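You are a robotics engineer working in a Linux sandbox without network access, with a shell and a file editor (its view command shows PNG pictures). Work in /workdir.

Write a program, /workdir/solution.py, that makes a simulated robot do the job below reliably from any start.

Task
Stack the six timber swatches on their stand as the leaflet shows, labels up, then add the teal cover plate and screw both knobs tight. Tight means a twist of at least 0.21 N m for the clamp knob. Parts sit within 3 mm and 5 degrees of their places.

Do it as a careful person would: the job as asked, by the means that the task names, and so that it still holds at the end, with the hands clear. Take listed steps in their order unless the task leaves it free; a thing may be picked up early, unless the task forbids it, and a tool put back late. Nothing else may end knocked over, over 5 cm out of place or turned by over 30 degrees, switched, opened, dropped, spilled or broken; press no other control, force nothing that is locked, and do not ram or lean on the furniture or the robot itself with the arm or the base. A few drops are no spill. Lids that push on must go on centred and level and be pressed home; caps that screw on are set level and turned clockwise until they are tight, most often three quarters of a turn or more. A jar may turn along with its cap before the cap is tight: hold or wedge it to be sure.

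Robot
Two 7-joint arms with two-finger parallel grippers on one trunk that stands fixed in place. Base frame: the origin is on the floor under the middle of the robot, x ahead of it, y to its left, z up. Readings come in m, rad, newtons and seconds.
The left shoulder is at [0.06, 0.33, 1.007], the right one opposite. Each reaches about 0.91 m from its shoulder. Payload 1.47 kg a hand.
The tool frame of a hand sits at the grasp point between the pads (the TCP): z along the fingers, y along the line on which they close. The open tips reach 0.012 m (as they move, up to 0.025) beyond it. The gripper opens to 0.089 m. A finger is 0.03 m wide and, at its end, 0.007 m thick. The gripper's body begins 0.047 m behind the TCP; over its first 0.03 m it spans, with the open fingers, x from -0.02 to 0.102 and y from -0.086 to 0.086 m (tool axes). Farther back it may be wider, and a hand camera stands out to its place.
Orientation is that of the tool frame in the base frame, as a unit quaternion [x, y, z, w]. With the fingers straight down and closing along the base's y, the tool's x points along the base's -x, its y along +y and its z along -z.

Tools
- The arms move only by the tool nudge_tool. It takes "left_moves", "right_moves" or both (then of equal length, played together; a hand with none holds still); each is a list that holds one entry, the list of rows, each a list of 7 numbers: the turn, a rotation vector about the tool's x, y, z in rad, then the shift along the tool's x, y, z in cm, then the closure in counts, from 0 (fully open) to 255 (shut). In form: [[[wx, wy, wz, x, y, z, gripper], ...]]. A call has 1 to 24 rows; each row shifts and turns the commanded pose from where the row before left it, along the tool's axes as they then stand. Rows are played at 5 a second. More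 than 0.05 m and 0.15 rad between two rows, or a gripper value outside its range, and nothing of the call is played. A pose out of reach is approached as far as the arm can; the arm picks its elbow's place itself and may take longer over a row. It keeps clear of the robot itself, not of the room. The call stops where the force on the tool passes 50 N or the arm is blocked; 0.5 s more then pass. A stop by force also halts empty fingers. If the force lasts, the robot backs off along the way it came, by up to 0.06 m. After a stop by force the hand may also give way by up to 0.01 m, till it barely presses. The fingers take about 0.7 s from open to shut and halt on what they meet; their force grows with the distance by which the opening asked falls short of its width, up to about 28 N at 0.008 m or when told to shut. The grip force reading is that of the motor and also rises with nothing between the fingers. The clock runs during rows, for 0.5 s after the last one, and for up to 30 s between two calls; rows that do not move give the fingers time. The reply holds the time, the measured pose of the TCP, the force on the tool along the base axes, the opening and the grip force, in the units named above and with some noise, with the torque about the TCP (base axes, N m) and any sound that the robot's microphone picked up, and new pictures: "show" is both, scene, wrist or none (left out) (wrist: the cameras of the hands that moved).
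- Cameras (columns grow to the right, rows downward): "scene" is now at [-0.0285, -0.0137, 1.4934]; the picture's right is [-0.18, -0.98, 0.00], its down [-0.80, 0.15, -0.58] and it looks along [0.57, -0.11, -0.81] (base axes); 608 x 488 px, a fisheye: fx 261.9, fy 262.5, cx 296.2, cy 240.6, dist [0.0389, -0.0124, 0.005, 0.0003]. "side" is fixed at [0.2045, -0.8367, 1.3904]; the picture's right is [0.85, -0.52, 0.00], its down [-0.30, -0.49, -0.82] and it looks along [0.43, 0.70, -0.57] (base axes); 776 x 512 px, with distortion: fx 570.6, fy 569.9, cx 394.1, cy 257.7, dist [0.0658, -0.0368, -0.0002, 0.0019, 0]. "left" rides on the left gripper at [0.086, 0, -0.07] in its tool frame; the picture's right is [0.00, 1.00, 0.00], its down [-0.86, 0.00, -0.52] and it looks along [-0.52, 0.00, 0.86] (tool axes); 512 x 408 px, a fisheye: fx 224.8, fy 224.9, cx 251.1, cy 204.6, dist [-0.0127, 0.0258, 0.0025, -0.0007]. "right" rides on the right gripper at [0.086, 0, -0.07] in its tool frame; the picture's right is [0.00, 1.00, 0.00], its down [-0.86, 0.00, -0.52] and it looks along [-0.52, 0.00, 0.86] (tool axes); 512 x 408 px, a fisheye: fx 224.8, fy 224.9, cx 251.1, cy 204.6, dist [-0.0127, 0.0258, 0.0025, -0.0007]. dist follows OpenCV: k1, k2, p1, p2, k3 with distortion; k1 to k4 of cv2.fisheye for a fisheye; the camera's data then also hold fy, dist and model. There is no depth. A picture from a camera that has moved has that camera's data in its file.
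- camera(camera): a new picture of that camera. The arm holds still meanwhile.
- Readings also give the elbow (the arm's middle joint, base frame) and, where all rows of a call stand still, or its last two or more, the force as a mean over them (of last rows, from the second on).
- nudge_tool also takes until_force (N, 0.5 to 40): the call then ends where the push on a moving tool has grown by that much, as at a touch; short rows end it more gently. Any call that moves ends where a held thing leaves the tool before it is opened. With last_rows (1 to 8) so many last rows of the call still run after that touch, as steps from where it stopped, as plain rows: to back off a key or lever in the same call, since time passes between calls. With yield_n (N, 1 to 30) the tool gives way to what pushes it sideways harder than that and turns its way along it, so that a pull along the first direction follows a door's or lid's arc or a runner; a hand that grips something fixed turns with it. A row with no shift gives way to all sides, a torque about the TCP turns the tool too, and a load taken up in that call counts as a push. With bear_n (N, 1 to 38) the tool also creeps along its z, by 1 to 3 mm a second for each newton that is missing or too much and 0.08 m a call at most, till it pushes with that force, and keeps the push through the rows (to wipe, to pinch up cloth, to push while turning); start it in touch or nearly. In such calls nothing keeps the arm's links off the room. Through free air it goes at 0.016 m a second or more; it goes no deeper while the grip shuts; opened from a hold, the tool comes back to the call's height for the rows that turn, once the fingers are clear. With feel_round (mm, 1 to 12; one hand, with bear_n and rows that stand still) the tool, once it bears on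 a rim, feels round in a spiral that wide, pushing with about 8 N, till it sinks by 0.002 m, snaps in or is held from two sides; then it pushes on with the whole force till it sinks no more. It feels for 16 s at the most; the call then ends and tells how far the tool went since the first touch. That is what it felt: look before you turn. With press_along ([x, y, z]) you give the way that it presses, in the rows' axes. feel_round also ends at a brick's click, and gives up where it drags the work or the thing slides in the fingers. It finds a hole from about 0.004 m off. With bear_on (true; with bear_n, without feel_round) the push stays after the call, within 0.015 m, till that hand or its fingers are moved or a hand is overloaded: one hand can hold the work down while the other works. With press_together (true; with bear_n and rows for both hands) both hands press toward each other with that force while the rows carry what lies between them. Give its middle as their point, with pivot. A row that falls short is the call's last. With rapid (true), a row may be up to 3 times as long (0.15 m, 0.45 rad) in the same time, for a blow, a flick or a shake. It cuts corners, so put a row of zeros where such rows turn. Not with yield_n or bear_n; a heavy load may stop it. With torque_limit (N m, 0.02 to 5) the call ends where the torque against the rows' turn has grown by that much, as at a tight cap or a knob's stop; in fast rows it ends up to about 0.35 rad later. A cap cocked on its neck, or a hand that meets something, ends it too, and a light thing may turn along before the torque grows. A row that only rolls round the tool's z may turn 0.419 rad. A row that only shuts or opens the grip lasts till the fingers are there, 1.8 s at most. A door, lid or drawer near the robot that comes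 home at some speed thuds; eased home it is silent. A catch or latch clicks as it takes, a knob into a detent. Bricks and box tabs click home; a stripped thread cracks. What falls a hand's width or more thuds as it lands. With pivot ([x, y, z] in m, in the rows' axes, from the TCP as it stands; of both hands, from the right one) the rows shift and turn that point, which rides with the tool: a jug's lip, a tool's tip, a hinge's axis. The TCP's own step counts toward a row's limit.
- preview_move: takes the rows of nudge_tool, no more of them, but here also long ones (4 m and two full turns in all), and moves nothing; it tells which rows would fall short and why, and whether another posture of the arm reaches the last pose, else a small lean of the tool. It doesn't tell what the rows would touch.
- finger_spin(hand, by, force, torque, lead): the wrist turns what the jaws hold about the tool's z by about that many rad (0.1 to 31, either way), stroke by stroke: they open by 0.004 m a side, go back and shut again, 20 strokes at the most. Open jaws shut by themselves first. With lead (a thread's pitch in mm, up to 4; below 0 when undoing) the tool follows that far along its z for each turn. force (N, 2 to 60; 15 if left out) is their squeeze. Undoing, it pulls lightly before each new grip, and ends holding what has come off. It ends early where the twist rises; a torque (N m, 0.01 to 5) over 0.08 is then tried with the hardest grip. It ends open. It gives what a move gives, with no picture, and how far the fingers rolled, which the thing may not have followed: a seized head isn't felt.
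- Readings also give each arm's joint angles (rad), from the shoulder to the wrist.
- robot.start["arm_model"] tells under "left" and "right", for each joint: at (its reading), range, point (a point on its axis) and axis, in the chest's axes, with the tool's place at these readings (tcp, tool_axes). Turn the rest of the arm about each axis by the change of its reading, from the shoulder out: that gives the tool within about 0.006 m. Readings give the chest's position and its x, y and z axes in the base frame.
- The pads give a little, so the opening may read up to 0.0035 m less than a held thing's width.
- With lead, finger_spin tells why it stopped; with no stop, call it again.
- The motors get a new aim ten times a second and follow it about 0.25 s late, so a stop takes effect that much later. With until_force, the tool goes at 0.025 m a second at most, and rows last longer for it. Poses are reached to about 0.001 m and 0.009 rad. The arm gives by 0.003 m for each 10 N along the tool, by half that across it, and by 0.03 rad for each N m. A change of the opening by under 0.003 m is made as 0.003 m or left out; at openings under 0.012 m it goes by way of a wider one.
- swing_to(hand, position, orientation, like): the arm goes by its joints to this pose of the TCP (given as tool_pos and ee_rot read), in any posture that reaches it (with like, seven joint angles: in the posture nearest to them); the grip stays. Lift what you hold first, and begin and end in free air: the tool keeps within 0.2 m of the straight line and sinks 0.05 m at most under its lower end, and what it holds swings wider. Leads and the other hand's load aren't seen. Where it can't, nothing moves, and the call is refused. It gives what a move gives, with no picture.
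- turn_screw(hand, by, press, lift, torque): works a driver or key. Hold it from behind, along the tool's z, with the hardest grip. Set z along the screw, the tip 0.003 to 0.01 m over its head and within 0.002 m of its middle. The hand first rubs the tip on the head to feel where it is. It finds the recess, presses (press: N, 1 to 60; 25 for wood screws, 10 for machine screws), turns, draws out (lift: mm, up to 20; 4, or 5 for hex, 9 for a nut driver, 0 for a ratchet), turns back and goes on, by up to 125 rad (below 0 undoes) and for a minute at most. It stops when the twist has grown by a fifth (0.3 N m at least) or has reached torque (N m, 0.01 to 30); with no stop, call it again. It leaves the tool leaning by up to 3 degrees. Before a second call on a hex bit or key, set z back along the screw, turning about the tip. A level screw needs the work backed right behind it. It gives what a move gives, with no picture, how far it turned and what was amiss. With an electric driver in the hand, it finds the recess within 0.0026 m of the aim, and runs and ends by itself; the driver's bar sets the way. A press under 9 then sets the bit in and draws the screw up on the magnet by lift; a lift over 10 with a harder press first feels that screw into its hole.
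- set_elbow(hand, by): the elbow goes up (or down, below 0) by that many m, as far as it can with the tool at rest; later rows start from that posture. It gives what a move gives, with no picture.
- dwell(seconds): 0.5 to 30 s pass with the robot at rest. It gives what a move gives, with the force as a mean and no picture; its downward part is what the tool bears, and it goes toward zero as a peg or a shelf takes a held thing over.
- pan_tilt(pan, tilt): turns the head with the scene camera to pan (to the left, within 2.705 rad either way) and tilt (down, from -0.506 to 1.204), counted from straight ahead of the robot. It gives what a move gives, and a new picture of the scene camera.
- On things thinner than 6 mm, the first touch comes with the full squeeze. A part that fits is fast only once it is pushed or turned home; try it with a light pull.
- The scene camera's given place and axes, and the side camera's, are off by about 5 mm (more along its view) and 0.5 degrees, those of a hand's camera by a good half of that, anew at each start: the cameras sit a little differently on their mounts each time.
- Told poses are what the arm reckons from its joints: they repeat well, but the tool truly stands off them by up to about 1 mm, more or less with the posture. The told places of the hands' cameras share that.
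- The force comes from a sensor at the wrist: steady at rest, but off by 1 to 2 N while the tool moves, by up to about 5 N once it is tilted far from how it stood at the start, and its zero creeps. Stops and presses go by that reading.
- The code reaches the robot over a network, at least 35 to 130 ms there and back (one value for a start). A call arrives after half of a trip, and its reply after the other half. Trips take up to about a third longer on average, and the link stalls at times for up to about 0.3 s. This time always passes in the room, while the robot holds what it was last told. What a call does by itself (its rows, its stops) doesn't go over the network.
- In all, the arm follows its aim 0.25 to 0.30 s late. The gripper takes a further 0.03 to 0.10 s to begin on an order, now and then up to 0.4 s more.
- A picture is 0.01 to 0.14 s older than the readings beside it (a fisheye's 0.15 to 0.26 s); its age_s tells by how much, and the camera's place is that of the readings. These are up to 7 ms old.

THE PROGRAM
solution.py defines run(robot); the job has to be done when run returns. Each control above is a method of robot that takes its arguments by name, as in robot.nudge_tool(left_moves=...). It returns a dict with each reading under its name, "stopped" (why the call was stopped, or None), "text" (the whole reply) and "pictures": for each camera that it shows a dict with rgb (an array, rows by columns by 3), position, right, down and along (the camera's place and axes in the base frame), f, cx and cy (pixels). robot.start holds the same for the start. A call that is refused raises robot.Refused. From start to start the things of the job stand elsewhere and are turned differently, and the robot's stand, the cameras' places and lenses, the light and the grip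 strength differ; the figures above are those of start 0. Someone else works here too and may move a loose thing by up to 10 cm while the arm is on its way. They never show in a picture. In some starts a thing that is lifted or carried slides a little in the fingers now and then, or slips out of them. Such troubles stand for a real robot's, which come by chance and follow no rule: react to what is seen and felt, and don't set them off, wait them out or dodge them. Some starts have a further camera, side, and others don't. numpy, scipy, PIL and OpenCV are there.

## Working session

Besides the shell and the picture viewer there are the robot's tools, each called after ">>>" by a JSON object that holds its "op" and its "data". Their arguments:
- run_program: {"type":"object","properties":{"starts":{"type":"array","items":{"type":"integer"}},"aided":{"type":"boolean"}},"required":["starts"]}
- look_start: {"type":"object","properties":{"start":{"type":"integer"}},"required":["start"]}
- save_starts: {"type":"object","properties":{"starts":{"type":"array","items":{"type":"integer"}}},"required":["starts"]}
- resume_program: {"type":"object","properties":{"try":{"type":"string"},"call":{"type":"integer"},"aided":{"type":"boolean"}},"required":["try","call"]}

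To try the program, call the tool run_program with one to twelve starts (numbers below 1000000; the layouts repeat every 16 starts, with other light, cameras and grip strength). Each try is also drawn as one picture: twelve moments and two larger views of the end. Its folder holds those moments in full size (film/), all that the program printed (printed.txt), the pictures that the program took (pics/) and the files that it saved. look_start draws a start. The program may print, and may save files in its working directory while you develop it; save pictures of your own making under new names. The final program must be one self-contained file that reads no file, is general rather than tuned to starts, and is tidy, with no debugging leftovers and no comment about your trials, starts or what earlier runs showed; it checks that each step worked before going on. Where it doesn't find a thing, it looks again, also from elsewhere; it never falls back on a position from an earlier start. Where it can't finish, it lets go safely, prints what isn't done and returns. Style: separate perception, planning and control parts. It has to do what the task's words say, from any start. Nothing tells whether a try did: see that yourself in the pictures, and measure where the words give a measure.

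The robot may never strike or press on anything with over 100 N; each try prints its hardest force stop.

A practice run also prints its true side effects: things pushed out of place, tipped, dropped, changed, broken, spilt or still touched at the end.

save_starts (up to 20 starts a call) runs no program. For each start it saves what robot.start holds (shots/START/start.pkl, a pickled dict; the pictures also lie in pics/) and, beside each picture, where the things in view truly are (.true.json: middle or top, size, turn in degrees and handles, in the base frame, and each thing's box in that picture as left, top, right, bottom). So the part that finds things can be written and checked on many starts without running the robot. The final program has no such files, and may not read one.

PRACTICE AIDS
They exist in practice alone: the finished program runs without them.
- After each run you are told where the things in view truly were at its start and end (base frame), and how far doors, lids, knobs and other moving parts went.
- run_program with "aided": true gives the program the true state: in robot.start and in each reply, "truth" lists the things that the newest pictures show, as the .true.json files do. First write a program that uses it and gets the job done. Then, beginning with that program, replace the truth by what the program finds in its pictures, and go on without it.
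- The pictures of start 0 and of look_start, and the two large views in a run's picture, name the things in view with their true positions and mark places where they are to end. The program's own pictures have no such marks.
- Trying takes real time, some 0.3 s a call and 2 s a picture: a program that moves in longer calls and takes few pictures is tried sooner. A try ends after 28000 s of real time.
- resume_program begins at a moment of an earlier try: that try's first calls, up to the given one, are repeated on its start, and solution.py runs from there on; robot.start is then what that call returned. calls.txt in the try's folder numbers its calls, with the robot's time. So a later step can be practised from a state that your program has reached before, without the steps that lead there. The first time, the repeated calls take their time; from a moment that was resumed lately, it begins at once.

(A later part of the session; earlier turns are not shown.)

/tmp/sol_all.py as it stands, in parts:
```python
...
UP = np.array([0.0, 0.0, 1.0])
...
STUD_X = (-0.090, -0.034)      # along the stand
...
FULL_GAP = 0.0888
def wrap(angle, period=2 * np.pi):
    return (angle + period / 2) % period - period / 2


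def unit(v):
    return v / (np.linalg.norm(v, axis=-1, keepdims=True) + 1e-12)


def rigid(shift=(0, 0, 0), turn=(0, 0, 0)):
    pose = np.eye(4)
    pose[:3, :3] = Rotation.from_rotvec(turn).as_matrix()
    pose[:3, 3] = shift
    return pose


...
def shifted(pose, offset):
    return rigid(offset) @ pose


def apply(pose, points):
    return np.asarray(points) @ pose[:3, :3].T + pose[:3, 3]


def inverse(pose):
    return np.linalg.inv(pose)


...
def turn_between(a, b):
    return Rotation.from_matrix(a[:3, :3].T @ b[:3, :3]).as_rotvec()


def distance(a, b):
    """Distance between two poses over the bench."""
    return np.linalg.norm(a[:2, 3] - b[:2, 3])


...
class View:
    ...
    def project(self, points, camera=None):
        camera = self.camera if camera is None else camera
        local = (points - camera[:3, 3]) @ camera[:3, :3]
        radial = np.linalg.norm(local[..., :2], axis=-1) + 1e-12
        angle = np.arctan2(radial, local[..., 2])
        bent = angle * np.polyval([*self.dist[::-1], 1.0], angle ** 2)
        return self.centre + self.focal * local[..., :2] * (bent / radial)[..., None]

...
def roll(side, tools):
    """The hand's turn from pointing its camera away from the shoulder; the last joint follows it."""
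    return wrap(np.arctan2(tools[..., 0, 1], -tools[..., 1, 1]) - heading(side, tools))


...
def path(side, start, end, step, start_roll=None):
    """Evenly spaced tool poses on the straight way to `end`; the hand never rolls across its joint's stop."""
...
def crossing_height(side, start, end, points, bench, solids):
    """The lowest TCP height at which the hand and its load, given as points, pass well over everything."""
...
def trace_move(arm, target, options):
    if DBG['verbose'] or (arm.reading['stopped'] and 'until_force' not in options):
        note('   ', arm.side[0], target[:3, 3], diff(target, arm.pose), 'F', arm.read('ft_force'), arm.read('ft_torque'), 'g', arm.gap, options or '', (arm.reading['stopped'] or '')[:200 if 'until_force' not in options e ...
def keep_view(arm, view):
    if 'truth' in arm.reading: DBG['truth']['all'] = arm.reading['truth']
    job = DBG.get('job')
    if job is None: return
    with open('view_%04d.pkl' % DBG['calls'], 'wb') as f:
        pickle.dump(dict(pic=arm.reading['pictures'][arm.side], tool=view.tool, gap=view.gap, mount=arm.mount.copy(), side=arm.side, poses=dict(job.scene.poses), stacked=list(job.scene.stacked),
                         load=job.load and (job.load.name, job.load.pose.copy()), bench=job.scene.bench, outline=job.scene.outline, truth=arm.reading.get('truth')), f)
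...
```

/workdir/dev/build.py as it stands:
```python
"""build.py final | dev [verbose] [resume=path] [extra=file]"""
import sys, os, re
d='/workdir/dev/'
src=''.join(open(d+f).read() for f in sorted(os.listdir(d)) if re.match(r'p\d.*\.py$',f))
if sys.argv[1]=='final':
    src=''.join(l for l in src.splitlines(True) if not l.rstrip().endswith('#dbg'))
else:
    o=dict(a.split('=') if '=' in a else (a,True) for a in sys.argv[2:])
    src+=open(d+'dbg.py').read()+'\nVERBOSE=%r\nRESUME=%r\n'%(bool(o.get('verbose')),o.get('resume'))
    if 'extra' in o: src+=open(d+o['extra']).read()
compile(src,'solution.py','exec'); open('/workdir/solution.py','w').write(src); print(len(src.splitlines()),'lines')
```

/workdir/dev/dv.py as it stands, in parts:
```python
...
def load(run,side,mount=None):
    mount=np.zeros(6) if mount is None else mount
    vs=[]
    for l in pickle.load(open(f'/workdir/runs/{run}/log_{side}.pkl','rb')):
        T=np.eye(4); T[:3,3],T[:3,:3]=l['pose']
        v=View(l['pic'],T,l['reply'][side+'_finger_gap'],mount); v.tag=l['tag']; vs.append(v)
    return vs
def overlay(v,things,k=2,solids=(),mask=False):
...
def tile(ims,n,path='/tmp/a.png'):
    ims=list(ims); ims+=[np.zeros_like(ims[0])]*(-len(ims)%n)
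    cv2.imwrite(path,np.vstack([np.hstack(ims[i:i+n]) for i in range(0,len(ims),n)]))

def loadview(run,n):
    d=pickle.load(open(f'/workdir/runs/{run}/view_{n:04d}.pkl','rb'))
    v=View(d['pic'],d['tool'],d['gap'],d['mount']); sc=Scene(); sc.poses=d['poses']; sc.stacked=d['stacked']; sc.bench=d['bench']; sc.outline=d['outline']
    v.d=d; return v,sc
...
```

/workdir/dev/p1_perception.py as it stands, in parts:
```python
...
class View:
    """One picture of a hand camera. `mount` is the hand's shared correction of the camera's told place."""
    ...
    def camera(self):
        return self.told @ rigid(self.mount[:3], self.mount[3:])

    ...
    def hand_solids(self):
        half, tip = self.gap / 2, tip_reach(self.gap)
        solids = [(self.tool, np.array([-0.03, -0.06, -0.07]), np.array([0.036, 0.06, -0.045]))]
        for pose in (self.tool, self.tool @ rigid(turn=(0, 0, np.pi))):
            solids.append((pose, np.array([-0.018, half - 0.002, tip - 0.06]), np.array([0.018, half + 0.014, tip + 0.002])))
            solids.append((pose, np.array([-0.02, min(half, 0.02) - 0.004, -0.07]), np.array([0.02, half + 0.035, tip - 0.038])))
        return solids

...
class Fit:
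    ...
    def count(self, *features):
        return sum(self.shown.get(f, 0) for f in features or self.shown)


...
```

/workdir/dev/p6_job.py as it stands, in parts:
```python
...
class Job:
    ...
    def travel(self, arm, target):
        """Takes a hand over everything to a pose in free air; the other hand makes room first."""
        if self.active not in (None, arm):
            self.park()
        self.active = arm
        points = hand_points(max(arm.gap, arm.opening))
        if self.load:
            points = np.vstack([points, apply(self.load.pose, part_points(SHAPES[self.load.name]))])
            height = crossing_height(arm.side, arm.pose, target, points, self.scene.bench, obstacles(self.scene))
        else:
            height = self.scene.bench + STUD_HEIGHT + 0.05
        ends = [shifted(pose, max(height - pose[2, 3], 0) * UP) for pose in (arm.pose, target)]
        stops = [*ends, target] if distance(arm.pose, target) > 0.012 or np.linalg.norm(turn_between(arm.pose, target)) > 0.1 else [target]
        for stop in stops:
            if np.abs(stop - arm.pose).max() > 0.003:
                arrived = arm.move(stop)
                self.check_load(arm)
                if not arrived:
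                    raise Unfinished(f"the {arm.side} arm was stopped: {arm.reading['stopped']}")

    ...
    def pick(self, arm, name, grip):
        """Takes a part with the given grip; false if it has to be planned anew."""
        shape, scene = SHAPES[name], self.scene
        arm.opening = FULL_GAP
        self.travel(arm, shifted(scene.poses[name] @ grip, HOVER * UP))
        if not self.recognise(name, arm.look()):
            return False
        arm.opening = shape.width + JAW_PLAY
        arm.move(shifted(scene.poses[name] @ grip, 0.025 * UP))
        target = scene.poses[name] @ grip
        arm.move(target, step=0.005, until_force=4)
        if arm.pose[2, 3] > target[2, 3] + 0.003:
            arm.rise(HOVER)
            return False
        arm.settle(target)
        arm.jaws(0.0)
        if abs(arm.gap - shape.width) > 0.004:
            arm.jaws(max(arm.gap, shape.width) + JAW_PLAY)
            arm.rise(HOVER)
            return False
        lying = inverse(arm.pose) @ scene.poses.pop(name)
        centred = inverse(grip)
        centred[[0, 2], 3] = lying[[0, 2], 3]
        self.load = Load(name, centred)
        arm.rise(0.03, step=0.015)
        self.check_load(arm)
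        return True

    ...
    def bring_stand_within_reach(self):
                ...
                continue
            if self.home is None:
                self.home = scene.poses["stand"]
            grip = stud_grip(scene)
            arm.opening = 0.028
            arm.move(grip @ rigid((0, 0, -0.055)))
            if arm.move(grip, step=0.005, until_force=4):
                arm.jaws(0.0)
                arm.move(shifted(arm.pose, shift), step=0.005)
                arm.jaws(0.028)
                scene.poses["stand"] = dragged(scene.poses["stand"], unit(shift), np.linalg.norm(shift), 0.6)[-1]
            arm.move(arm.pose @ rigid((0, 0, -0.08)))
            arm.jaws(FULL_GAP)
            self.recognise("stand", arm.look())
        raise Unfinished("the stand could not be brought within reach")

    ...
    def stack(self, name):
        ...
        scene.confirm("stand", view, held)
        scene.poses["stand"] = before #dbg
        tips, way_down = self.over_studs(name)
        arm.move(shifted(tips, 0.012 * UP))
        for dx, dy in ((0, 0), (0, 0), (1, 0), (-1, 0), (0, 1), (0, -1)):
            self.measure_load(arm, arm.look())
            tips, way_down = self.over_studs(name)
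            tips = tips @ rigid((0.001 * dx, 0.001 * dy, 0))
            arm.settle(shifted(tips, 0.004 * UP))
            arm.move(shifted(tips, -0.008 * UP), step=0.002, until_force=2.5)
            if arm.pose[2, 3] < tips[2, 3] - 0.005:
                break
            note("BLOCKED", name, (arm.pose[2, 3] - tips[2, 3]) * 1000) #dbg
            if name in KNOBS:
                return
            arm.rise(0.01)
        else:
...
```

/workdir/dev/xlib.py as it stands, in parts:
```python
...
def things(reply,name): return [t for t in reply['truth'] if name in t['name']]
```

```bash
cd /workdir/dev; cat > p5_control.py <<'E'
# ======================================================================================
# Control
# ======================================================================================

class Arm:
    """One arm with its gripper and hand camera."""

    def __init__(self, robot, side):
        self.robot, self.side = robot, side
        self.reading = robot.start
        self.aim = self.pose           # the commanded pose, from which rows count
        self.opening = FULL_GAP        # as asked for
        self.mount = np.zeros(6)

    def read(self, key):
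        return self.reading[f"{self.side}_{key}"]

    @property
    def pose(self):
        return rigid(self.read("tool_pos"), Rotation.from_quat(self.read("ee_rot")).as_rotvec())

    @property
    def gap(self):
        return self.read("finger_gap")

    def play(self, poses, **options):
        """Plays one row to each pose; false if the call was stopped."""
        closure = 255 * (1 - self.opening / FULL_GAP)
        for first in range(0, len(poses), 24):
            chain = [self.aim, *poses[first:first + 24]]
            rows = [[*turn_between(a, b).tolist(), *(100 * (inverse(a) @ b)[:3, 3]).tolist(), closure]
                    for a, b in zip(chain, chain[1:])]
            self.reading = self.robot.nudge_tool(**{f"{self.side}_moves": [rows]}, **options)
            if self.reading["stopped"]:
                self.aim = self.pose
                return False
            self.aim = chain[-1]
        return True

    def move(self, target, step=0.035, rest=0, **options):
        """Goes straight to a pose, `step` metres a row, and stays for `rest` rows; false if it was stopped."""
        joint = self.read("joint angles")[6] * (1 if self.side == "left" else -1)
        poses = path(self.side, self.aim, target, step, joint + wrap(roll(self.side, self.aim) - joint))
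        done = self.play([*poses, *[target] * rest], **options)
        trace_move(self, target, options) #dbg
        return done

    def rise(self, height, **options):
        return self.move(shifted(self.aim, height * UP), **options)

    def settle(self, target, point=(0, 0, 0), tolerance=0.0004):
        """Goes to a pose and corrects what a point that rides with the tool misses it by, sideways."""
        for _ in range(4):
            if not self.move(target, step=0.004, rest=3):
                return
            miss = apply(self.pose, point) - apply(target, point)
            if np.linalg.norm(turn_between(self.pose, target)) > 0.012:
                self.aim = self.pose
            elif np.linalg.norm(miss[:2]) > tolerance or abs(miss[2]) > 2 * tolerance:
                self.aim = shifted(self.aim, 0.7 * miss)
            else:
                return

    def jaws(self, opening):
        self.opening = min(opening, FULL_GAP)
        self.play([self.aim])

    def look(self):
        """A picture taken at rest."""
        self.play([self.aim] * 2, show="wrist")
        view = View(self.reading["pictures"][self.side], self.pose, self.gap, self.mount)
        keep_view(self, view) #dbg
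        return view


E
python - <<'E'
s=open('p6_job.py').read()
def rep(a,b):
    global s
    assert s.count(a)==1,(a,s.count(a)); s=s.replace(a,b)
rep("crossing_height(arm.side, arm.pose,","crossing_height(arm.side, arm.aim,")
rep("""for pose in (arm.pose, target)]
        stops = [*ends, target] if distance(arm.pose, target) > 0.012 or np.linalg.norm(turn_between(arm.pose, target)) > 0.1 else [target]""",
"""for pose in (arm.aim, target)]
        stops = [*ends, target] if distance(arm.aim, target) > 0.012 or np.linalg.norm(turn_between(arm.aim, target)) > 0.1 else [target]""")
rep("np.abs(stop - arm.pose).max() > 0.003","not np.allclose(stop, arm.aim)")
rep("        arm.settle(target)\n","        arm.settle(target, tolerance=0.0007)\n")
rep("arm.move(shifted(arm.pose, shift), step=0.005)","arm.move(shifted(arm.aim, shift + 0.007 * unit(shift)), step=0.005)\n                arm.move(arm.pose)")
rep("arm.move(arm.pose @ rigid((0, 0, -0.08)))","arm.move(arm.aim @ rigid((0, 0, -0.08)))")
rep("arm.settle(shifted(tips, 0.004 * UP))","arm.settle(shifted(tips, 0.004 * UP), apply(self.load.pose, (np.mean(shape.holes), 0, -shape.height)))")
open('p6_job.py','w').write(s)
s=open('p1_perception.py').read()
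rep("np.array([0.036, 0.06, -0.045])","np.array([0.031, 0.06, -0.047])")
open('p1_perception.py','w').write(s)
E
python build.py dev verbose
```

```text
1290 lines
```

>>> {"op": "run_program", "data": {"starts": [9,1,6], "aided": true}}

```text
start 9: the program ran to its end; ended at 514 s after 311 calls; force stops 0; side effects: none; picture: runs/007_start9/film.png
truly, at the start (base frame, m): swatch stand middle [0.748, -0.13, 0.793], turned -82.0 degrees; ipe swatch middle [0.723, -0.397, 0.746], turned -5.0 degrees; teak swatch middle [0.67, 0.093, 0.746], turned 8.0 degrees; cedar swatch middle [0.682, -0.508, 0.746], turned 17.0 degrees; oak swatch middle [0.769, 0.288, 0.746], turned 33.0 degrees; larch swatch middle [0.738, 0.18, 0.746], turned 0.0 degrees; pine swatch middle [0.739, -0.311, 0.746], turned -1.0 degrees; cover plate middle [0.59, -0.053, 0.744], turned -88.0 degrees; clamp knob middle [0.59, -0.16, 0.748], turned -112.0 degrees; clamp knob middle [0.622, -0.228, 0.748], turned -78.0 degrees
truly, at the end (base frame, m): swatch stand middle [0.719, -0.121, 0.793], turned -73.0 degrees; ipe swatch middle [0.719, -0.118, 0.759], turned -73.0 degrees; teak swatch middle [0.715, -0.109, 0.771], turned -73.0 degrees; cedar swatch middle [0.713, -0.101, 0.783], turned -73.0 degrees; oak swatch middle [0.71, -0.09, 0.795], turned -73.0 degrees; larch swatch middle [0.706, -0.081, 0.807], turned -73.0 degrees; pine swatch middle [0.703, -0.072, 0.819], turned -73.0 degrees; cover plate middle [0.701, -0.061, 0.837], turned 107.0 degrees; clamp knob middle [0.694, -0.039, 0.855], turned -141.0 degrees; clamp knob middle [0.622, -0.228, 0.748], turned -78.0 degrees; swatch stack leaflet middle [0.971, -0.186, 0.873], turned -92.0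 degrees
8 481] seated cover 7.8888
[290 484]     r [ 0.6998 -0.0618  0.8885] d(-0.1 0.4 2.1|-5 3 -8) F [0.3, 0.1, -0.4] [-0.03, 0.04, 0.02] g 0.064  
[292 487] unconfirmed stand holeE:2/0.50 mark:2/1.00 side:92/1.00 stud:4/0.75
[292 487] layer cover d(-0.3 0.5 7.7|-0 0 -4) hole:32/0.71 holeE:10/0.90 labelE:20/0.95 side:40/0.93
[292 487] == checkpoint cover
[293 488]     r [ 0.6998 -0.0618  0.8893] d(0.0 0.3 1.0|-5 3 -8) F [0.3, 0.1, -0.4] [-0.02, 0.05, 0.03] g 0.0889  
[294 489]     r [ 0.5919 -0.1575  0.8893] d(0.0 0.4 -0.2|-3 3 -2) F [0.5, 0.0, -0.4] [-0.03, 0.08, 0.02] g 0.0889  
[295 490]     r [ 0.5919 -0.1575  0.85  ] d(-0.3 0.0 0.0|-3 3 -1) F [0.2, 0.0, -0.5] [-0.02, 0.03, 0.02] g 0.0889  
[296 491] confirm first knob d(-3.5 -1.4 -4.6|-0 -0 19) hole:16/1.00 side:33/0.97 T(-1.6 1.1 0.6)
[297 493]     r [ 0.5884 -0.1589  0.7904] d(-0.1 0.7 0.4|-9 -1 -5) F [0.4, -0.1, -0.5] [0.0, 0.07, 0.01] g 0.0423  
[298 495]     r [ 0.5884 -0.1589  0.7654] d(0.4 0.7 0.3|-9 -1 -5) F [0.4, 0.0, -0.3] [-0.02, 0.06, 0.02] g 0.0423 {'until_force': 4} 
[299 496]     r [ 0.5884 -0.1589  0.7654] d(0.4 0.7 -0.1|-7 -1 -5) F [0.4, -0.1, -0.3] [0.01, 0.05, 0.02] g 0.0423  
[300 498]     r [ 0.5884 -0.1589  0.7654] d(-0.3 -0.2 -0.2|-7 -1 -5) F [0.2, 0.0, -0.3] [-0.02, 0.03, 0.02] g 0.0423  
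[302 500]     r [ 0.5884 -0.1589  0.7954] d(-0.3 -0.5 0.3|-7 -1 -5) F [0.4, 0.0, -0.4] [-0.02, 0.07, 0.02] g 0.0287  
[303 501]     r [ 0.5884 -0.1589  0.8204] d(0.0 0.5 0.6|-9 -1 -5) F [0.2, 0.1, -0.6] [-0.03, 0.05, 0.02] g 0.0287  
[304 502]     r [ 0.6098 -0.0585  0.8896] d(-0.9 0.2 -0.4|-3 2 -6) F [0.1, 0.0, -0.4] [-0.01, 0.01, 0.02] g 0.0287  
[305 503] held first knob d(-4.6 -0.2 -4.2|0 68 -0) hole:16/0.76 side:27/0.69
[305 503] unconfirmed stand holeE:5/1.00 mark:6/0.61 side:4/0.12 stud:4/0.40
[306 505]     r [ 0.6923 -0.0367  0.891 ] d(-1.3 -0.0 -0.4|-2 3 -6) F [0.4, -0.1, -0.5] [-0.01, 0.05, 0.02] g 0.0287  
[307 507] held first knob d(0.5 -0.2 0.3|0 -0 0) hole:16/0.62 side:25/0.82
[308 509]     r [ 0.6923 -0.0362  0.8827] d(-1.1 -0.2 0.6|-1 3 -6) F [0.3, -0.1, -0.3] [0.0, 0.04, 0.02] g 0.0287  
[309 510]     r [ 0.6923 -0.0362  0.8827] d(-1.0 -0.2 0.6|-1 3 -6) F [0.2, -0.2, -0.4] [0.02, 0.04, 0.02] g 0.0287  
[310 512]     r [ 0.6923 -0.0362  0.8827] d(-0.1 0.2 -0.3|-1 3 -6) F [0.1, -0.1, -0.5] [0.0, 0.02, 0.01] g 0.0287  
[311 514]     r [ 0.6923 -0.0362  0.8707] d(0.2 0.1 -1.0|-1 0 -7) F [0.4, 0.0, 1.4] [0.03, 0.08, 0.02] g 0.0287 {'until_force': 2.5} 
[311 514] == checkpoint first knob

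start 1: the program ran to its end; ended at 561 s after 340 calls; force stops 0; side effects: none; picture: runs/007_start1/film.png
truly, at the start (base frame, m): swatch stand middle [0.734, -0.115, 0.793], turned -88.0 degrees; ipe swatch middle [0.761, -0.411, 0.746], turned 1.0 degrees; teak swatch middle [0.647, 0.1, 0.746], turned 2.0 degrees; cedar swatch middle [0.74, -0.507, 0.746], turned -6.0 degrees; oak swatch middle [0.658, 0.287, 0.746], turned -8.0 degrees; larch swatch middle [0.777, 0.181, 0.746], turned -3.0 degrees; pine swatch middle [0.642, -0.305, 0.746], turned 4.0 degrees; cover plate middle [0.583, -0.053, 0.744], turned -86.0 degrees; clamp knob middle [0.619, -0.139, 0.748], turned -99.0 degrees; clamp knob middle [0.64, -0.211, 0.748], turned -65.0 degrees
truly, at the end (base frame, m): swatch stand middle [0.701, -0.137, 0.793], turned -82.0 degrees; ipe swatch middle [0.701, -0.136, 0.759], turned -82.0 degrees; teak swatch middle [0.7, -0.126, 0.771], turned -82.0 degrees; cedar swatch middle [0.699, -0.116, 0.783], turned -82.0 degrees; oak swatch middle [0.697, -0.106, 0.795], turned -83.0 degrees; larch swatch middle [0.696, -0.096, 0.807], turned -83.0 degrees; pine swatch middle [0.695, -0.086, 0.819], turned -82.0 degrees; cover plate middle [0.693, -0.076, 0.829], turned 98.0 degrees; clamp knob middle [0.689, -0.054, 0.855], turned 76.0 degrees; clamp knob middle [0.64, -0.211, 0.748], turned -65.0 degrees; swatch stack leaflet middle [0.967, -0.126, 0.873], turned -90.0 degrees
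2 -4) F [0.3, -0.3, -0.9] [0.05, -0.02, 0.01] g 0.0288  
[319 527]     r [ 0.5725 -0.1393  0.7653] d(2.7 -0.2 -4.9|1 2 -4) F [0.1, -0.4, -0.4] [0.08, -0.04, 0.03] g 0.0288 {'until_force': 3} stopped in row 5 (
[321 529]     r [ 0.5728 -0.1391  0.8208] d(-0.7 -0.1 -0.7|0 0 0) F [0.1, -0.2, -0.5] [0.04, -0.03, 0.0] g 0.0428  
[322 530]     r [ 0.5728 -0.1391  0.8847] d(-0.9 0.5 -0.2|0 -2 0) F [-0.3, -0.6, -0.8] [0.09, -0.12, 0.02] g 0.0887  
[323 534]     r [ 0.5828 -0.1372  0.8847] d(-0.4 0.5 -0.6|3 0 4) F [0.0, -0.7, -1.2] [0.08, -0.02, 0.0] g 0.0887  
[324 535]     r [ 0.5828 -0.1372  0.8456] d(-0.6 0.6 -0.1|4 -1 5) F [0.0, -0.2, -1.1] [0.01, -0.04, -0.01] g 0.0887  
[325 536] confirm first knob d(1.9 -1.2 -0.2|-0 0 33) hole:16/1.00 side:33/0.99 T(0.9 -2.0 -0.8)
[326 538]     r [ 0.5849 -0.138   0.7904] d(-0.4 -0.5 0.1|6 -2 8) F [-0.1, -0.2, -0.9] [0.04, -0.03, -0.02] g 0.0425  
[327 540]     r [ 0.5849 -0.138   0.7654] d(-0.3 -0.2 0.4|6 -2 8) F [-0.1, -0.4, -0.4] [0.06, -0.04, -0.02] g 0.0425 {'until_force': 4} 
[328 541]     r [ 0.5849 -0.138   0.7654] d(-0.2 -0.1 0.0|6 -2 8) F [-0.2, -0.6, -0.5] [0.09, -0.06, -0.02] g 0.0425  
[330 543]     r [ 0.5849 -0.138   0.7954] d(-1.0 0.2 -0.2|6 -2 8) F [-0.3, 0.0, -0.7] [0.01, -0.08, -0.01] g 0.0295  
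[331 544]     r [ 0.5849 -0.138   0.8259] d(-0.0 0.2 0.1|6 -2 8) F [0.0, -0.8, -1.4] [0.12, -0.02, -0.01] g 0.0295  
[332 549]     r [ 0.6047 -0.0591  0.8926] d(0.7 -0.4 -0.2|-4 -2 5) F [0.1, -0.6, -1.2] [0.07, -0.01, -0.01] g 0.0295  
[333 550] held first knob d(-4.0 -0.2 -0.3|0 52 -0) hole:16/0.53 side:27/0.72
[333 550] unconfirmed stand holeE:6/1.00 mark:27/0.48 stud:8/0.88
[334 552]     r [ 0.6896 -0.0513  0.8903] d(1.6 -0.7 0.3|-4 -3 3) F [0.3, -0.6, -0.6] [0.06, 0.01, -0.02] g 0.0295  
[335 553] held first knob d(0.0 -0.1 -0.2|-0 6 0) hole:16/0.66 side:27/0.81
[336 554]     r [ 0.6897 -0.0512  0.8824] d(0.5 -0.4 -0.4|-6 -2 3) F [0.0, -0.1, -1.2] [0.02, -0.01, -0.01] g 0.0295  
[337 556]     r [ 0.6897 -0.0512  0.8824] d(0.6 -0.3 -0.2|-6 -2 3) F [0.1, -0.2, -1.0] [0.03, 0.0, -0.01] g 0.0295  
[338 557]     r [ 0.6897 -0.0512  0.8824] d(0.3 -0.4 0.9|-6 -2 3) F [0.0, 0.2, -1.0] [-0.03, -0.02, -0.01] g 0.0295  
[339 558]     r [ 0.6897 -0.0512  0.8824] d(-0.3 -0.7 0.2|-6 -2 3) F [0.0, -0.5, -0.8] [0.07, -0.03, 0.0] g 0.0295  
[340 561]     r [ 0.6897 -0.0512  0.8704] d(0.1 0.7 -1.6|-6 -2 2) F [-0.5, -0.3, 0.0] [0.06, -0.07, 0.0] g 0.0295 {'until_force': 2.5} stopped in row 6 (
[340 561] == checkpoint first knob

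start 6: the program ran to its end; ended at 528 s after 316 calls; force stops 0; side effects: none; picture: runs/007_start6/film.png
truly, at the start (base frame, m): swatch stand middle [0.765, -0.106, 0.793], turned -81.0 degrees; ipe swatch middle [0.712, -0.395, 0.746], turned 5.0 degrees; teak swatch middle [0.652, 0.094, 0.746], turned 2.0 degrees; cedar swatch middle [0.747, -0.519, 0.746], turned 12.0 degrees; oak swatch middle [0.728, 0.28, 0.746], turned 12.0 degrees; larch swatch middle [0.654, 0.183, 0.746], turned -3.0 degrees; pine swatch middle [0.661, -0.302, 0.746], turned 9.0 degrees; cover plate middle [0.62, -0.013, 0.744], turned -82.0 degrees; clamp knob middle [0.604, -0.161, 0.748], turned -102.0 degrees; clamp knob middle [0.651, -0.228, 0.748], turned -97.0 degrees
truly, at the end (base frame, m): swatch stand middle [0.712, -0.096, 0.793], turned -64.0 degrees; ipe swatch middle [0.711, -0.094, 0.759], turned -64.0 degrees; teak swatch middle [0.708, -0.086, 0.771], turned -64.0 degrees; cedar swatch middle [0.703, -0.076, 0.783], turned -64.0 degrees; oak swatch middle [0.699, -0.068, 0.795], turned -64.0 degrees; larch swatch middle [0.694, -0.058, 0.807], turned -64.0 degrees; pine swatch middle [0.69, -0.05, 0.819], turned -64.0 degrees; cover plate middle [0.686, -0.041, 0.829], turned 116.0 degrees; clamp knob middle [0.676, -0.02, 0.855], turned -132.0 degrees; clamp knob middle [0.651, -0.228, 0.748], turned -97.0 degrees; swatch stack leaflet middle [0.964, -0.041, 0.873], turned -92.0 degrees
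, -0.01] g 0.05 {'until_force': 2.5} 
[295 500]     r [ 0.6859 -0.0415  0.8488] d(0.4 -0.4 -3.1|-2 0 5) F [-0.5, -0.2, 0.0] [0.04, -0.02, 0.01] g 0.05 {'until_force': 5} stopped in row 4 (
[295 500] seated cover 0.1348
[297 502]     r [ 0.6859 -0.0415  0.8908] d(0.2 0.9 0.4|-0 -1 -2) F [0.2, 0.2, -0.5] [-0.01, 0.04, -0.01] g 0.064  
[299 504] confirm stand d(-0.1 -0.2 0.2|-0 0 0) holeE:1/0.00 mark:2/1.00 side:92/1.00 stud:8/0.88 T(-0.2 -0.4 -0.5)
[299 504] layer cover d(0.8 0.6 0.1|-0 -0 -4) hole:32/0.39 holeE:10/1.00 labelE:10/1.00 side:40/1.00
[299 504] == checkpoint cover
[300 506]     r [ 0.6043 -0.1613  0.8874] d(-0.2 0.8 0.4|8 -1 -6) F [0.2, -0.3, 0.0] [0.06, 0.04, 0.0] g 0.0888  
[301 507]     r [ 0.6043 -0.1613  0.8483] d(0.5 0.4 0.2|6 0 -3) F [0.2, -0.1, -0.2] [0.04, 0.04, 0.0] g 0.0888  
[302 508] confirm first knob d(-1.6 0.8 -1.9|0 0 7) hole:16/1.00 side:33/0.91 T(-1.4 0.2 -0.5)
[303 510]     r [ 0.6026 -0.1608  0.7914] d(-0.1 0.4 0.3|6 -2 -5) F [0.1, -0.2, -0.1] [0.05, 0.04, 0.0] g 0.0424  
[304 511]     r [ 0.6026 -0.1608  0.7664] d(0.1 0.1 0.2|6 -2 -5) F [0.2, 0.0, -0.3] [0.03, 0.05, -0.01] g 0.0424 {'until_force': 4} 
[305 513]     r [ 0.6026 -0.1608  0.7664] d(-0.1 -0.1 -0.0|6 -2 -5) F [0.1, 0.0, -0.3] [0.03, 0.04, 0.0] g 0.0424  
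[307 515]     r [ 0.6026 -0.1608  0.7964] d(-0.2 0.6 0.4|8 -2 -7) F [0.1, 0.1, -0.7] [0.02, 0.03, -0.01] g 0.0288  
[308 516]     r [ 0.6026 -0.1608  0.8281] d(-0.2 0.5 0.2|4 1 -7) F [-0.1, 0.0, -0.3] [0.02, 0.03, -0.02] g 0.0288  
[309 517]     r [ 0.5961 -0.0517  0.892 ] d(0.6 0.8 -0.2|-5 -2 -6) F [0.0, -0.4, -0.2] [0.07, 0.02, -0.01] g 0.0288  
[310 518] held first knob d(-4.9 -0.4 -1.6|-0 52 -1) hole:16/0.67 side:25/0.85
[310 518] unconfirmed stand holeE:5/1.00 mark:5/0.40 side:4/0.00 stud:4/0.50
[311 520]     r [ 0.6749 -0.0188  0.891 ] d(0.1 0.1 0.0|-0 -2 -6) F [0.0, -0.1, -0.3] [0.03, 0.0, 0.0] g 0.0288  
[312 521] held first knob d(0.3 -0.2 0.4|-0 8 -0) hole:16/0.78 side:24/0.85
[313 522]     r [ 0.675  -0.0184  0.8826] d(-0.5 0.6 0.4|1 -0 -6) F [-0.1, 0.0, -0.5] [0.02, 0.0, 0.0] g 0.0288  
[314 524]     r [ 0.675  -0.0184  0.8826] d(-0.5 0.6 0.3|1 -0 -6) F [-0.2, 0.0, -0.4] [0.03, -0.01, 0.0] g 0.0288  
[315 525]     r [ 0.675  -0.0184  0.8826] d(0.3 -0.2 -0.7|1 -0 -6) F [-0.1, -0.2, -0.5] [0.06, 0.0, 0.0] g 0.0288  
[316 528]     r [ 0.675  -0.0184  0.8706] d(-0.6 -0.1 -1.2|1 -0 -7) F [-0.5, 0.2, 0.2] [0.05, -0.03, 0.0] g 0.0288 {'until_force': 2.5} stopped in row 7 (
[316 528] == checkpoint first knob
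```

```bash
cd /workdir; for s in 9 1 6; do echo == $s; grep -E "calibrated|BLOCKED|seated|layer|SLIP|SOUND|forget|unconf|move |drag" runs/007_start$s/printed.txt | cut -c1-150; done
```

```text
== 9
[19 46] calibrated right [-0.5336 -0.961  -4.262  -4.479  -1.5185 -0.2571] 0.7433 0.1915 42
[19 46] calibrated left [ 0.5203  1.9617 -4.6215 -9.5376  1.4927 -1.7957] 0.7433 0.1569 17
[19 46] drag [-0.0492  0.0087  0.    ] ['cover'] -0.0232
[19 46] move cover right lean 0.0 x 0.0 to [ 0.5575 -0.075 ] 92.0821
[36 79] drag [-0.0492  0.0087  0.    ] [] -0.0232
[48 99] unconfirmed stand holeE:20/0.90 labelE:20/0.90 mark:28/0.20 side:100/0.46 stud:28/0.93
[70 136] seated ipe 0.2035
[74 140] layer ipe d(-0.9 0.6 0.2|-0 -0 9) hole:32/0.66 holeE:10/0.90 mark:11/1.00 side:88/0.89
[74 140] move teak left lean 0.0 x 0.0 to [0.595 0.1  ] 83.051
[118 214] seated teak 0.9459
[122 220] layer teak d(-1.2 -0.0 -0.4|-0 0 -4) hole:32/0.60 holeE:10/0.80 mark:11/1.00 side:80/0.97
[143 256] seated cedar 0.4886
[147 260] layer cedar d(0.9 0.5 0.2|-0 0 0) hole:32/0.52 holeE:10/0.90 mark:11/1.00 side:72/1.00
[147 260] move oak left lean 12.0 x -0.0048 to [0.62  0.075] 18.4801
[193 335] seated oak 0.429
[197 340] layer oak d(0.0 0.5 -0.1|-0 0 -0) hole:32/0.82 holeE:10/0.90 mark:11/1.00 side:64/1.00
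[197 340] move larch left lean 0.0 x 0.0 to [0.6075 0.1   ] 0.407
[238 408] seated larch 0.6815
[242 412] layer larch d(-0.1 -0.5 0.2|-0 0 -4) hole:32/0.83 holeE:10/0.80 mark:11/1.00 side:56/0.98
[262 442] seated pine 0.1005
[266 446] layer pine d(0.9 -0.0 0.2|-0 0 -2) hole:32/0.81 holeE:10/0.90 mark:11/1.00 side:48/1.00
[288 481] seated cover 7.8888
[292 487] unconfirmed stand holeE:2/0.50 mark:2/1.00 side:92/1.00 stud:4/0.75
[292 487] layer cover d(-0.3 0.5 7.7|-0 0 -4) hole:32/0.71 holeE:10/0.90 labelE:20/0.95 side:40/0.93
[305 503] unconfirmed stand holeE:5/1.00 mark:6/0.61 side:4/0.12 stud:4/0.40
== 1
[19 45] calibrated right [ 0.0476  1.8815  4.22    1.5119 -0.6152 -0.3208] 0.7387 0.2462 40
[19 45] calibrated left [ 0.2782 -2.6327 -0.3212 -7.6548  4.9272 -3.0402] 0.7387 0.2002 18
[19 45] drag [-0.0433 -0.025   0.    ] ['cover'] -0.0262
[19 45] move cover right lean 0.0 x 0.0 to [ 0.5575 -0.1   ] 94.1993
[36 82] drag [-0.0433 -0.025   0.    ] [] -0.0262
[50 108] unconfirmed stand holeE:20/0.95 labelE:20/1.00 mark:28/0.14 side:100/0.97 stud:56/0.75
[50 108] move ipe right lean 0.0 x 0.0 to [ 0.745  -0.4125] 0.342
[84 160] seated ipe 0.3817
[88 166] layer ipe d(0.4 -0.1 0.5|-0 -0 8) hole:32/0.50 holeE:10/1.00 mark:11/1.00 side:88/0.80
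[88 166] move teak left lean 0.0 x 0.0 to [0.6075 0.075 ] 62.5631
[127 230] seated teak 0.7848
[131 234] layer teak d(-0.1 0.7 -0.5|0 0 3) hole:32/0.62 holeE:10/0.82 mark:11/1.00 side:80/1.00
[131 234] move cedar right lean 0.0 x 0.0 to [ 0.7075 -0.5125] -6.5569
[168 291] seated cedar -0.1076
[172 295] layer cedar d(-0.0 0.6 -0.2|0 0 -4) hole:32/0.64 holeE:10/0.90 mark:11/1.00 side:72/0.99
[172 295] move oak left lean 0.0 x 0.0 to [0.62   0.0875] -7.4036
[214 366] seated oak 0.1956
[218 370] layer oak d(-0.4 0.5 -0.2|0 0 -6) hole:32/0.83 holeE:10/0.84 mark:11/1.00 side:64/1.00
[218 370] move larch left lean 12.0 x -0.0048 to [0.62   0.0875] -2.8619
[259 437] seated larch 0.3455
[263 441] layer larch d(-0.1 0.5 0.3|-0 0 -7) hole:32/0.85 holeE:10/0.87 mark:11/1.00 side:56/0.91
[280 468] seated pine 0.2329
[284 472] layer pine d(0.6 0.7 0.1|0 0 -0) hole:32/0.86 holeE:10/0.90 mark:11/1.00 side:48/1.00
[303 506] seated cover -0.0764
[307 510] layer cover d(0.6 0.4 0.6|0 0 1) hole:32/0.47 holeE:10/1.00 side:40/1.00
[307 510] move first knob right lean 24.0 x -0.0102 to [ 0.5825 -0.1375] 12.5792
[333 550] unconfirmed stand holeE:6/1.00 mark:27/0.48 stud:8/0.88
== 6
[19 46] calibrated right [-1.95   -1.5969 -2.4496 -7.0847  0.7121  2.257 ] 0.7415 0.1585 43
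[19 46] calibrated left [ 0.261  -2.7165 -2.286  -5.2318 -4.7141  0.8241] 0.7414 0.1853 17
[19 46] drag [-0.07  0.    0.  ] ['cover'] -0.0464
[19 46] move cover right lean 0.0 x 0.0 to [ 0.57   -0.2375] 68.4283
[37 83] drag [-0.07  0.    0.  ] [] -0.0464
[49 103] unconfirmed stand holeE:20/0.80 labelE:20/0.80 mark:28/0.81 side:100/0.00 stud:28/0.00
[49 103] drag [-0.03  0.    0.  ] [] -0.0022
[78 154] seated ipe 0.6635
[82 159] layer ipe d(-0.8 -0.0 0.2|-0 -0 4) hole:32/0.64 holeE:10/0.80 mark:11/0.91 side:88/0.89
[82 159] move teak left lean 0.0 x 0.0 to [0.5575 0.0375] 91.9842
[120 225] seated teak 0.6909
[124 230] layer teak d(0.4 0.7 -0.5|-0 0 -1) hole:32/0.51 holeE:10/0.70 mark:11/1.00 side:80/0.99
[124 230] move cedar right lean 12.0 x -0.0048 to [ 0.7075 -0.525 ] 11.8952
[161 285] seated cedar 0.6399
[165 291] layer cedar d(-0.6 0.5 0.3|-0 0 5) hole:32/0.75 holeE:10/0.90 mark:11/1.00 side:72/0.99
[165 291] move oak left lean 0.0 x 0.0 to [0.57   0.0625] 87.376
[203 358] seated oak 0.3807
[207 362] layer oak d(0.3 0.5 -0.3|0 0 2) hole:32/0.84 holeE:10/0.88 mark:11/1.00 side:64/0.97
[207 362] move larch left lean 0.0 x 0.0 to [0.6075 0.1   ] 12.4759
[251 434] seated larch 0.531
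[255 438] layer larch d(-0.9 0.6 0.2|0 0 -1) hole:32/0.77 holeE:10/0.90 mark:11/1.00 side:56/0.93
[271 463] seated pine 0.2469
[275 467] layer pine d(0.5 0.4 0.1|0 0 2) hole:32/0.90 holeE:10/1.00 labelE:10/1.00 mark:11/1.00 side:48/0.98
[295 500] seated cover 0.1348
[299 504] layer cover d(0.8 0.6 0.1|-0 -0 -4) hole:32/0.39 holeE:10/1.00 labelE:10/1.00 side:40/1.00
[310 518] unconfirmed stand holeE:5/1.00 mark:5/0.40 side:4/0.00 stud:4/0.50
```

```bash
cd /workdir; grep -A14 "held cover" runs/007_start9/printed.txt | tail -22 | cut -c1-190; grep -E "held|confirm stand" runs/007_start9/printed.txt | cut -c1-130
```

```text
[46 96]     r [ 0.6504 -0.0966  0.8913] d(-0.1 0.4 0.0|-1 0 2) F [-0.4, 0.1, -0.3] [-0.02, -0.07, 0.01] g 0.0276  
[48 99] unconfirmed stand holeE:20/0.90 labelE:20/0.90 mark:28/0.20 side:100/0.46 stud:28/0.93
[48 99] found stand [ 0.7183 -0.1206  0.7512] T(-0.7 0.4 0.2)
--
[278 468] held cover d(-1.6 -0.1 -1.4|0 1 2) hole:32/0.85 holeE:10/1.00 labelE:20/0.80 side:21/0.95
[278 468] confirm stand d(1.7 -0.9 0.5|-0 -0 -5) mark:25/0.68 side:7/1.00 stud:12/1.00 T(-1.6 -0.3 -0.0)
[279 469]     r [ 0.6999 -0.0617  0.8851] d(0.3 -0.4 0.2|-6 -4 -5) F [0.4, 0.1, -0.4] [-0.04, 0.06, 0.02] g 0.05  
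[280 470] held cover d(-0.1 0.1 -0.4|1 -0 0) hole:32/0.91 holeE:10/1.00 labelE:20/0.75 side:22/1.00
[281 472]     r [ 0.6998 -0.0618  0.8775] d(-0.0 0.2 0.2|-2 -2 -5) F [0.2, 0.2, -0.7] [-0.03, 0.02, 0.02] g 0.05  
[282 474]     r [ 0.6998 -0.0618  0.8655] d(0.2 -0.0 0.8|-2 -2 -5) F [0.6, -0.3, -1.1] [-0.07, 0.04, 0.02] g 0.05 {'until_force': 2.5} 
[283 475]     r [ 0.6998 -0.0618  0.8465] d(-0.1 -0.6 -10.8|-2 -2 -5) F [0.3, -0.4, -0.6] [-0.06, 0.02, 0.03] g 0.05 {'until_force': 5} stopped in row 4 (
[284 476]     r [ 0.6998 -0.0618  0.8465] d(-0.1 -0.2 -10.8|1 -2 2) F [0.2, -0.5, 0.2] [-0.05, 0.03, 0.02] g 0.05 {'until_force': 5} stopped in row 3 (
[285 478]     r [ 0.6998 -0.0618  0.8465] d(-0.1 -0.2 -10.8|6 -3 2) F [0.2, -0.4, -0.2] [-0.04, 0.03, 0.02] g 0.05 {'until_force': 5} stopped in row 3 (
[286 479]     r [ 0.6998 -0.0618  0.8465] d(-0.1 -0.2 -10.8|-6 1 2) F [0.3, 0.0, 0.0] [-0.02, 0.06, 0.03] g 0.05 {'until_force': 5} stopped in row 3 (
[287 480]     r [ 0.6998 -0.0618  0.8465] d(-0.2 -0.7 -10.8|-6 1 2) F [0.6, 0.1, 0.3] [-0.01, 0.07, 0.02] g 0.05 {'until_force': 5} stopped in row 3 (
[288 481]     r [ 0.6998 -0.0618  0.8465] d(-0.2 -0.3 -10.9|5 0 2) F [0.7, -0.3, 0.0] [-0.01, 0.08, 0.01] g 0.05 {'until_force': 5} stopped in row 3 (
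[288 481] seated cover 7.8888
[290 484]     r [ 0.6998 -0.0618  0.8885] d(-0.1 0.4 2.1|-5 3 -8) F [0.3, 0.1, -0.4] [-0.03, 0.04, 0.02] g 0.064  
[292 487] unconfirmed stand holeE:2/0.50 mark:2/1.00 side:92/1.00 stud:4/0.75
[292 487] layer cover d(-0.3 0.5 7.7|-0 0 -4) hole:32/0.71 holeE:10/0.90 labelE:20/0.95 side:40/0.93
[292 487] == checkpoint cover
[293 488]     r [ 0.6998 -0.0618  0.8893] d(0.0 0.3 1.0|-5 3 -8) F [0.3, 0.1, -0.4] [-0.02, 0.05, 0.03] g 0.0889  
[32 75] held cover d(-0.4 -0.1 -1.1|0 -3 2) hole:32/1.00 holeE:10/1.00 labelE:20/1.00 side:20/1.00
[39 85] confirm stand d(-3.2 -2.3 1.7|-0 0 -2) holeE:19/0.84 labelE:20/1.00 mark:28/0.43 side:90/1.00 stud:28/0.89 T(-0.1 0.3 0.5)
[51 105] confirm stand d(-0.6 -0.2 0.3|0 0 1) holeE:20/0.90 labelE:20/1.00 mark:28/0.36 side:100/1.00 stud:56/0.77 T(-1.1 0.9 0.3)
[64 124] held ipe d(-0.1 -0.1 0.9|-0 3 -0) hole:32/1.00 labelE:10/1.00 mark:11/1.00 side:44/0.98
[64 124] confirm stand d(0.6 -0.4 -0.4|0 -0 -2) holeE:2/1.00 labelE:13/0.92 side:50/0.92 stud:28/0.89 T(-1.3 0.3 0.1)
[66 126] held ipe d(0.5 -0.4 0.1|-0 1 1) hole:32/1.00 labelE:10/1.00 mark:11/1.00 side:43/1.00
[74 140] confirm stand d(0.7 0.1 -0.3|-0 0 -0) holeE:8/1.00 labelE:20/1.00 mark:6/0.50 side:100/1.00 stud:52/0.75 T(-0.9 0.3 0.2)
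[89 165] held teak d(-0.3 -1.0 -0.6|-0 3 1) hole:32/1.00 labelE:10/1.00 mark:11/1.00 side:46/1.00
[110 200] held teak d(-3.5 0.1 -4.7|0 -38 1) hole:32/1.00 holeE:10/1.00 mark:11/1.00 side:58/0.98
[110 200] confirm stand d(-0.2 -0.1 -0.0|-0 0 -2) holeE:3/1.00 labelE:20/1.00 side:50/0.96 stud:26/0.88 T(-1.1 0.5 0.1)
[112 202] held teak d(0.4 -0.5 0.2|0 0 0) hole:32/1.00 holeE:10/1.00 mark:11/1.00 side:59/0.98
[122 220] confirm stand d(-0.2 -0.1 0.2|-0 0 0) holeE:7/1.00 labelE:20/1.00 mark:6/0.50 side:100/1.00 stud:44/0.89 T(-1.0 0.5 0.3)
[135 242] held cedar d(-0.4 -0.0 0.5|1 4 -0) hole:32/1.00 labelE:20/1.00 mark:11/1.00 side:28/0.90
[135 242] confirm stand d(0.2 -0.1 -0.0|-0 -0 -2) holeE:1/1.00 labelE:20/0.95 mark:5/0.40 side:50/0.98 stud:22/0.86 T(-1.1 0.3 0.1
[137 244] held cedar d(-0.1 -0.3 0.0|0 -1 1) hole:32/1.00 labelE:20/1.00 mark:11/1.00 side:27/1.00
[147 260] confirm stand d(-0.1 0.1 -0.1|-0 0 -0) holeE:6/1.00 labelE:20/1.00 mark:6/0.80 side:100/1.00 stud:36/0.94 T(-1.0 0.6 0.2
[164 288] held oak d(-0.6 -0.4 -5.4|-0 25 5) hole:32/1.00 labelE:10/0.90 mark:11/1.00 side:26/1.00
[184 321] held oak d(-0.0 -0.4 -0.1|1 4 -1) hole:32/1.00 holeE:10/1.00 mark:11/1.00 side:24/0.92
[184 321] confirm stand d(-0.2 -0.2 -0.7|-0 0 -1) labelE:20/1.00 mark:5/0.76 side:10/1.00 stud:26/0.92 T(-1.3 0.7 0.2)
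[186 324] held oak d(-0.1 0.0 0.3|-0 -1 1) hole:32/0.97 holeE:10/1.00 mark:11/1.00 side:24/1.00
[197 340] confirm stand d(-0.3 0.1 -0.3|0 0 1) holeE:5/1.00 labelE:20/1.00 mark:4/1.00 side:100/1.00 stud:28/0.96 T(-1.0 0.9 0.3)
[212 365] held larch d(-0.3 -0.5 -3.4|0 -23 1) hole:32/1.00 holeE:10/1.00 labelE:20/0.90 mark:11/1.00 side:29/1.00
[232 398] held larch d(-0.3 -0.2 1.1|1 2 -1) hole:32/0.97 holeE:10/1.00 labelE:20/1.00 mark:11/1.00 side:20/0.80
[232 398] confirm stand d(-0.0 -0.0 -0.9|-0 0 -0) labelE:11/1.00 mark:12/0.58 side:10/1.00 stud:28/0.93 T(-1.1 0.9 0.3)
[234 400] held larch d(-0.0 -0.0 -0.2|-0 1 0) hole:32/0.97 holeE:10/1.00 labelE:20/0.95 mark:11/1.00 side:20/0.90
[242 412] confirm stand d(-0.1 -0.2 0.1|0 0 0) holeE:4/1.00 mark:4/1.00 side:100/1.00 stud:20/0.95 T(-1.3 1.0 0.3)
[254 429] held pine d(0.8 -0.1 1.2|1 5 -0) hole:32/0.97 holeE:10/1.00 labelE:20/1.00 mark:11/1.00 side:16/1.00
[254 429] confirm stand d(0.3 -0.1 -0.9|-0 0 -1) labelE:3/1.00 mark:18/0.61 side:9/1.00 stud:20/0.90 T(-1.3 0.6 0.2)
[256 432] held pine d(0.0 -0.0 -0.1|1 1 1) hole:32/1.00 holeE:10/1.00 labelE:20/0.95 mark:11/1.00 side:16/1.00
[266 446] confirm stand d(-0.6 0.2 0.2|0 0 -1) holeE:2/0.50 mark:3/1.00 side:94/1.00 stud:12/1.00 T(-1.3 1.6 0.2)
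[278 468] held cover d(-1.6 -0.1 -1.4|0 1 2) hole:32/0.85 holeE:10/1.00 labelE:20/0.80 side:21/0.95
[278 468] confirm stand d(1.7 -0.9 0.5|-0 -0 -5) mark:25/0.68 side:7/1.00 stud:12/1.00 T(-1.6 -0.3 -0.0)
[280 470] held cover d(-0.1 0.1 -0.4|1 -0 0) hole:32/0.91 holeE:10/1.00 labelE:20/0.75 side:22/1.00
[305 503] held first knob d(-4.6 -0.2 -4.2|0 68 -0) hole:16/0.76 side:27/0.69
[307 507] held first knob d(0.5 -0.2 0.3|0 -0 0) hole:16/0.62 side:25/0.82
```

```bash
cd /workdir/dev; cat > t9.py <<'E'
from dv import *
def crop(run,n,point,name=None,half=45,k=5,gam=.6,things=None):
    v,sc=loadview(run,n); v.rgb=255*(v.rgb/255)**gam
    P=point(v,sc); c=v.project(P)
    im=overlay(v,things(v,sc) if things else {},k=k)
    im=cv2.copyMakeBorder(im,half*k,half*k,half*k,half*k,cv2.BORDER_CONSTANT)
    x,y=(c*k).astype(int); return im[y:y+2*half*k,x:x+2*half*k]
if __name__=='__main__':
    stud=lambda i,z: (lambda v,sc: apply(sc.poses['stand'],(STUD_X[i],0,z)))
    held=lambda v,sc: (v.tool@v.d['load'][1])[:3,3]
    hl=lambda v,sc: {v.d['load'][0]:v.tool@v.d['load'][1]}
    ims=[crop('007_start9',292,stud(1,.07)),crop('007_start9',266,stud(1,.07)),crop('007_start9',39,stud(1,.09),half=15,k=15),
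         crop('007_start9',305,held,things=hl),crop('007_start6',310,held,things=hl),crop('007_start6',302,lambda v,sc: sc.poses['first knob'][:3,3],things=lambda v,sc:{'first knob':sc.poses['first knob']})]
    tile(ims,3)
E
python t9.py
```

```text
(no output)
```

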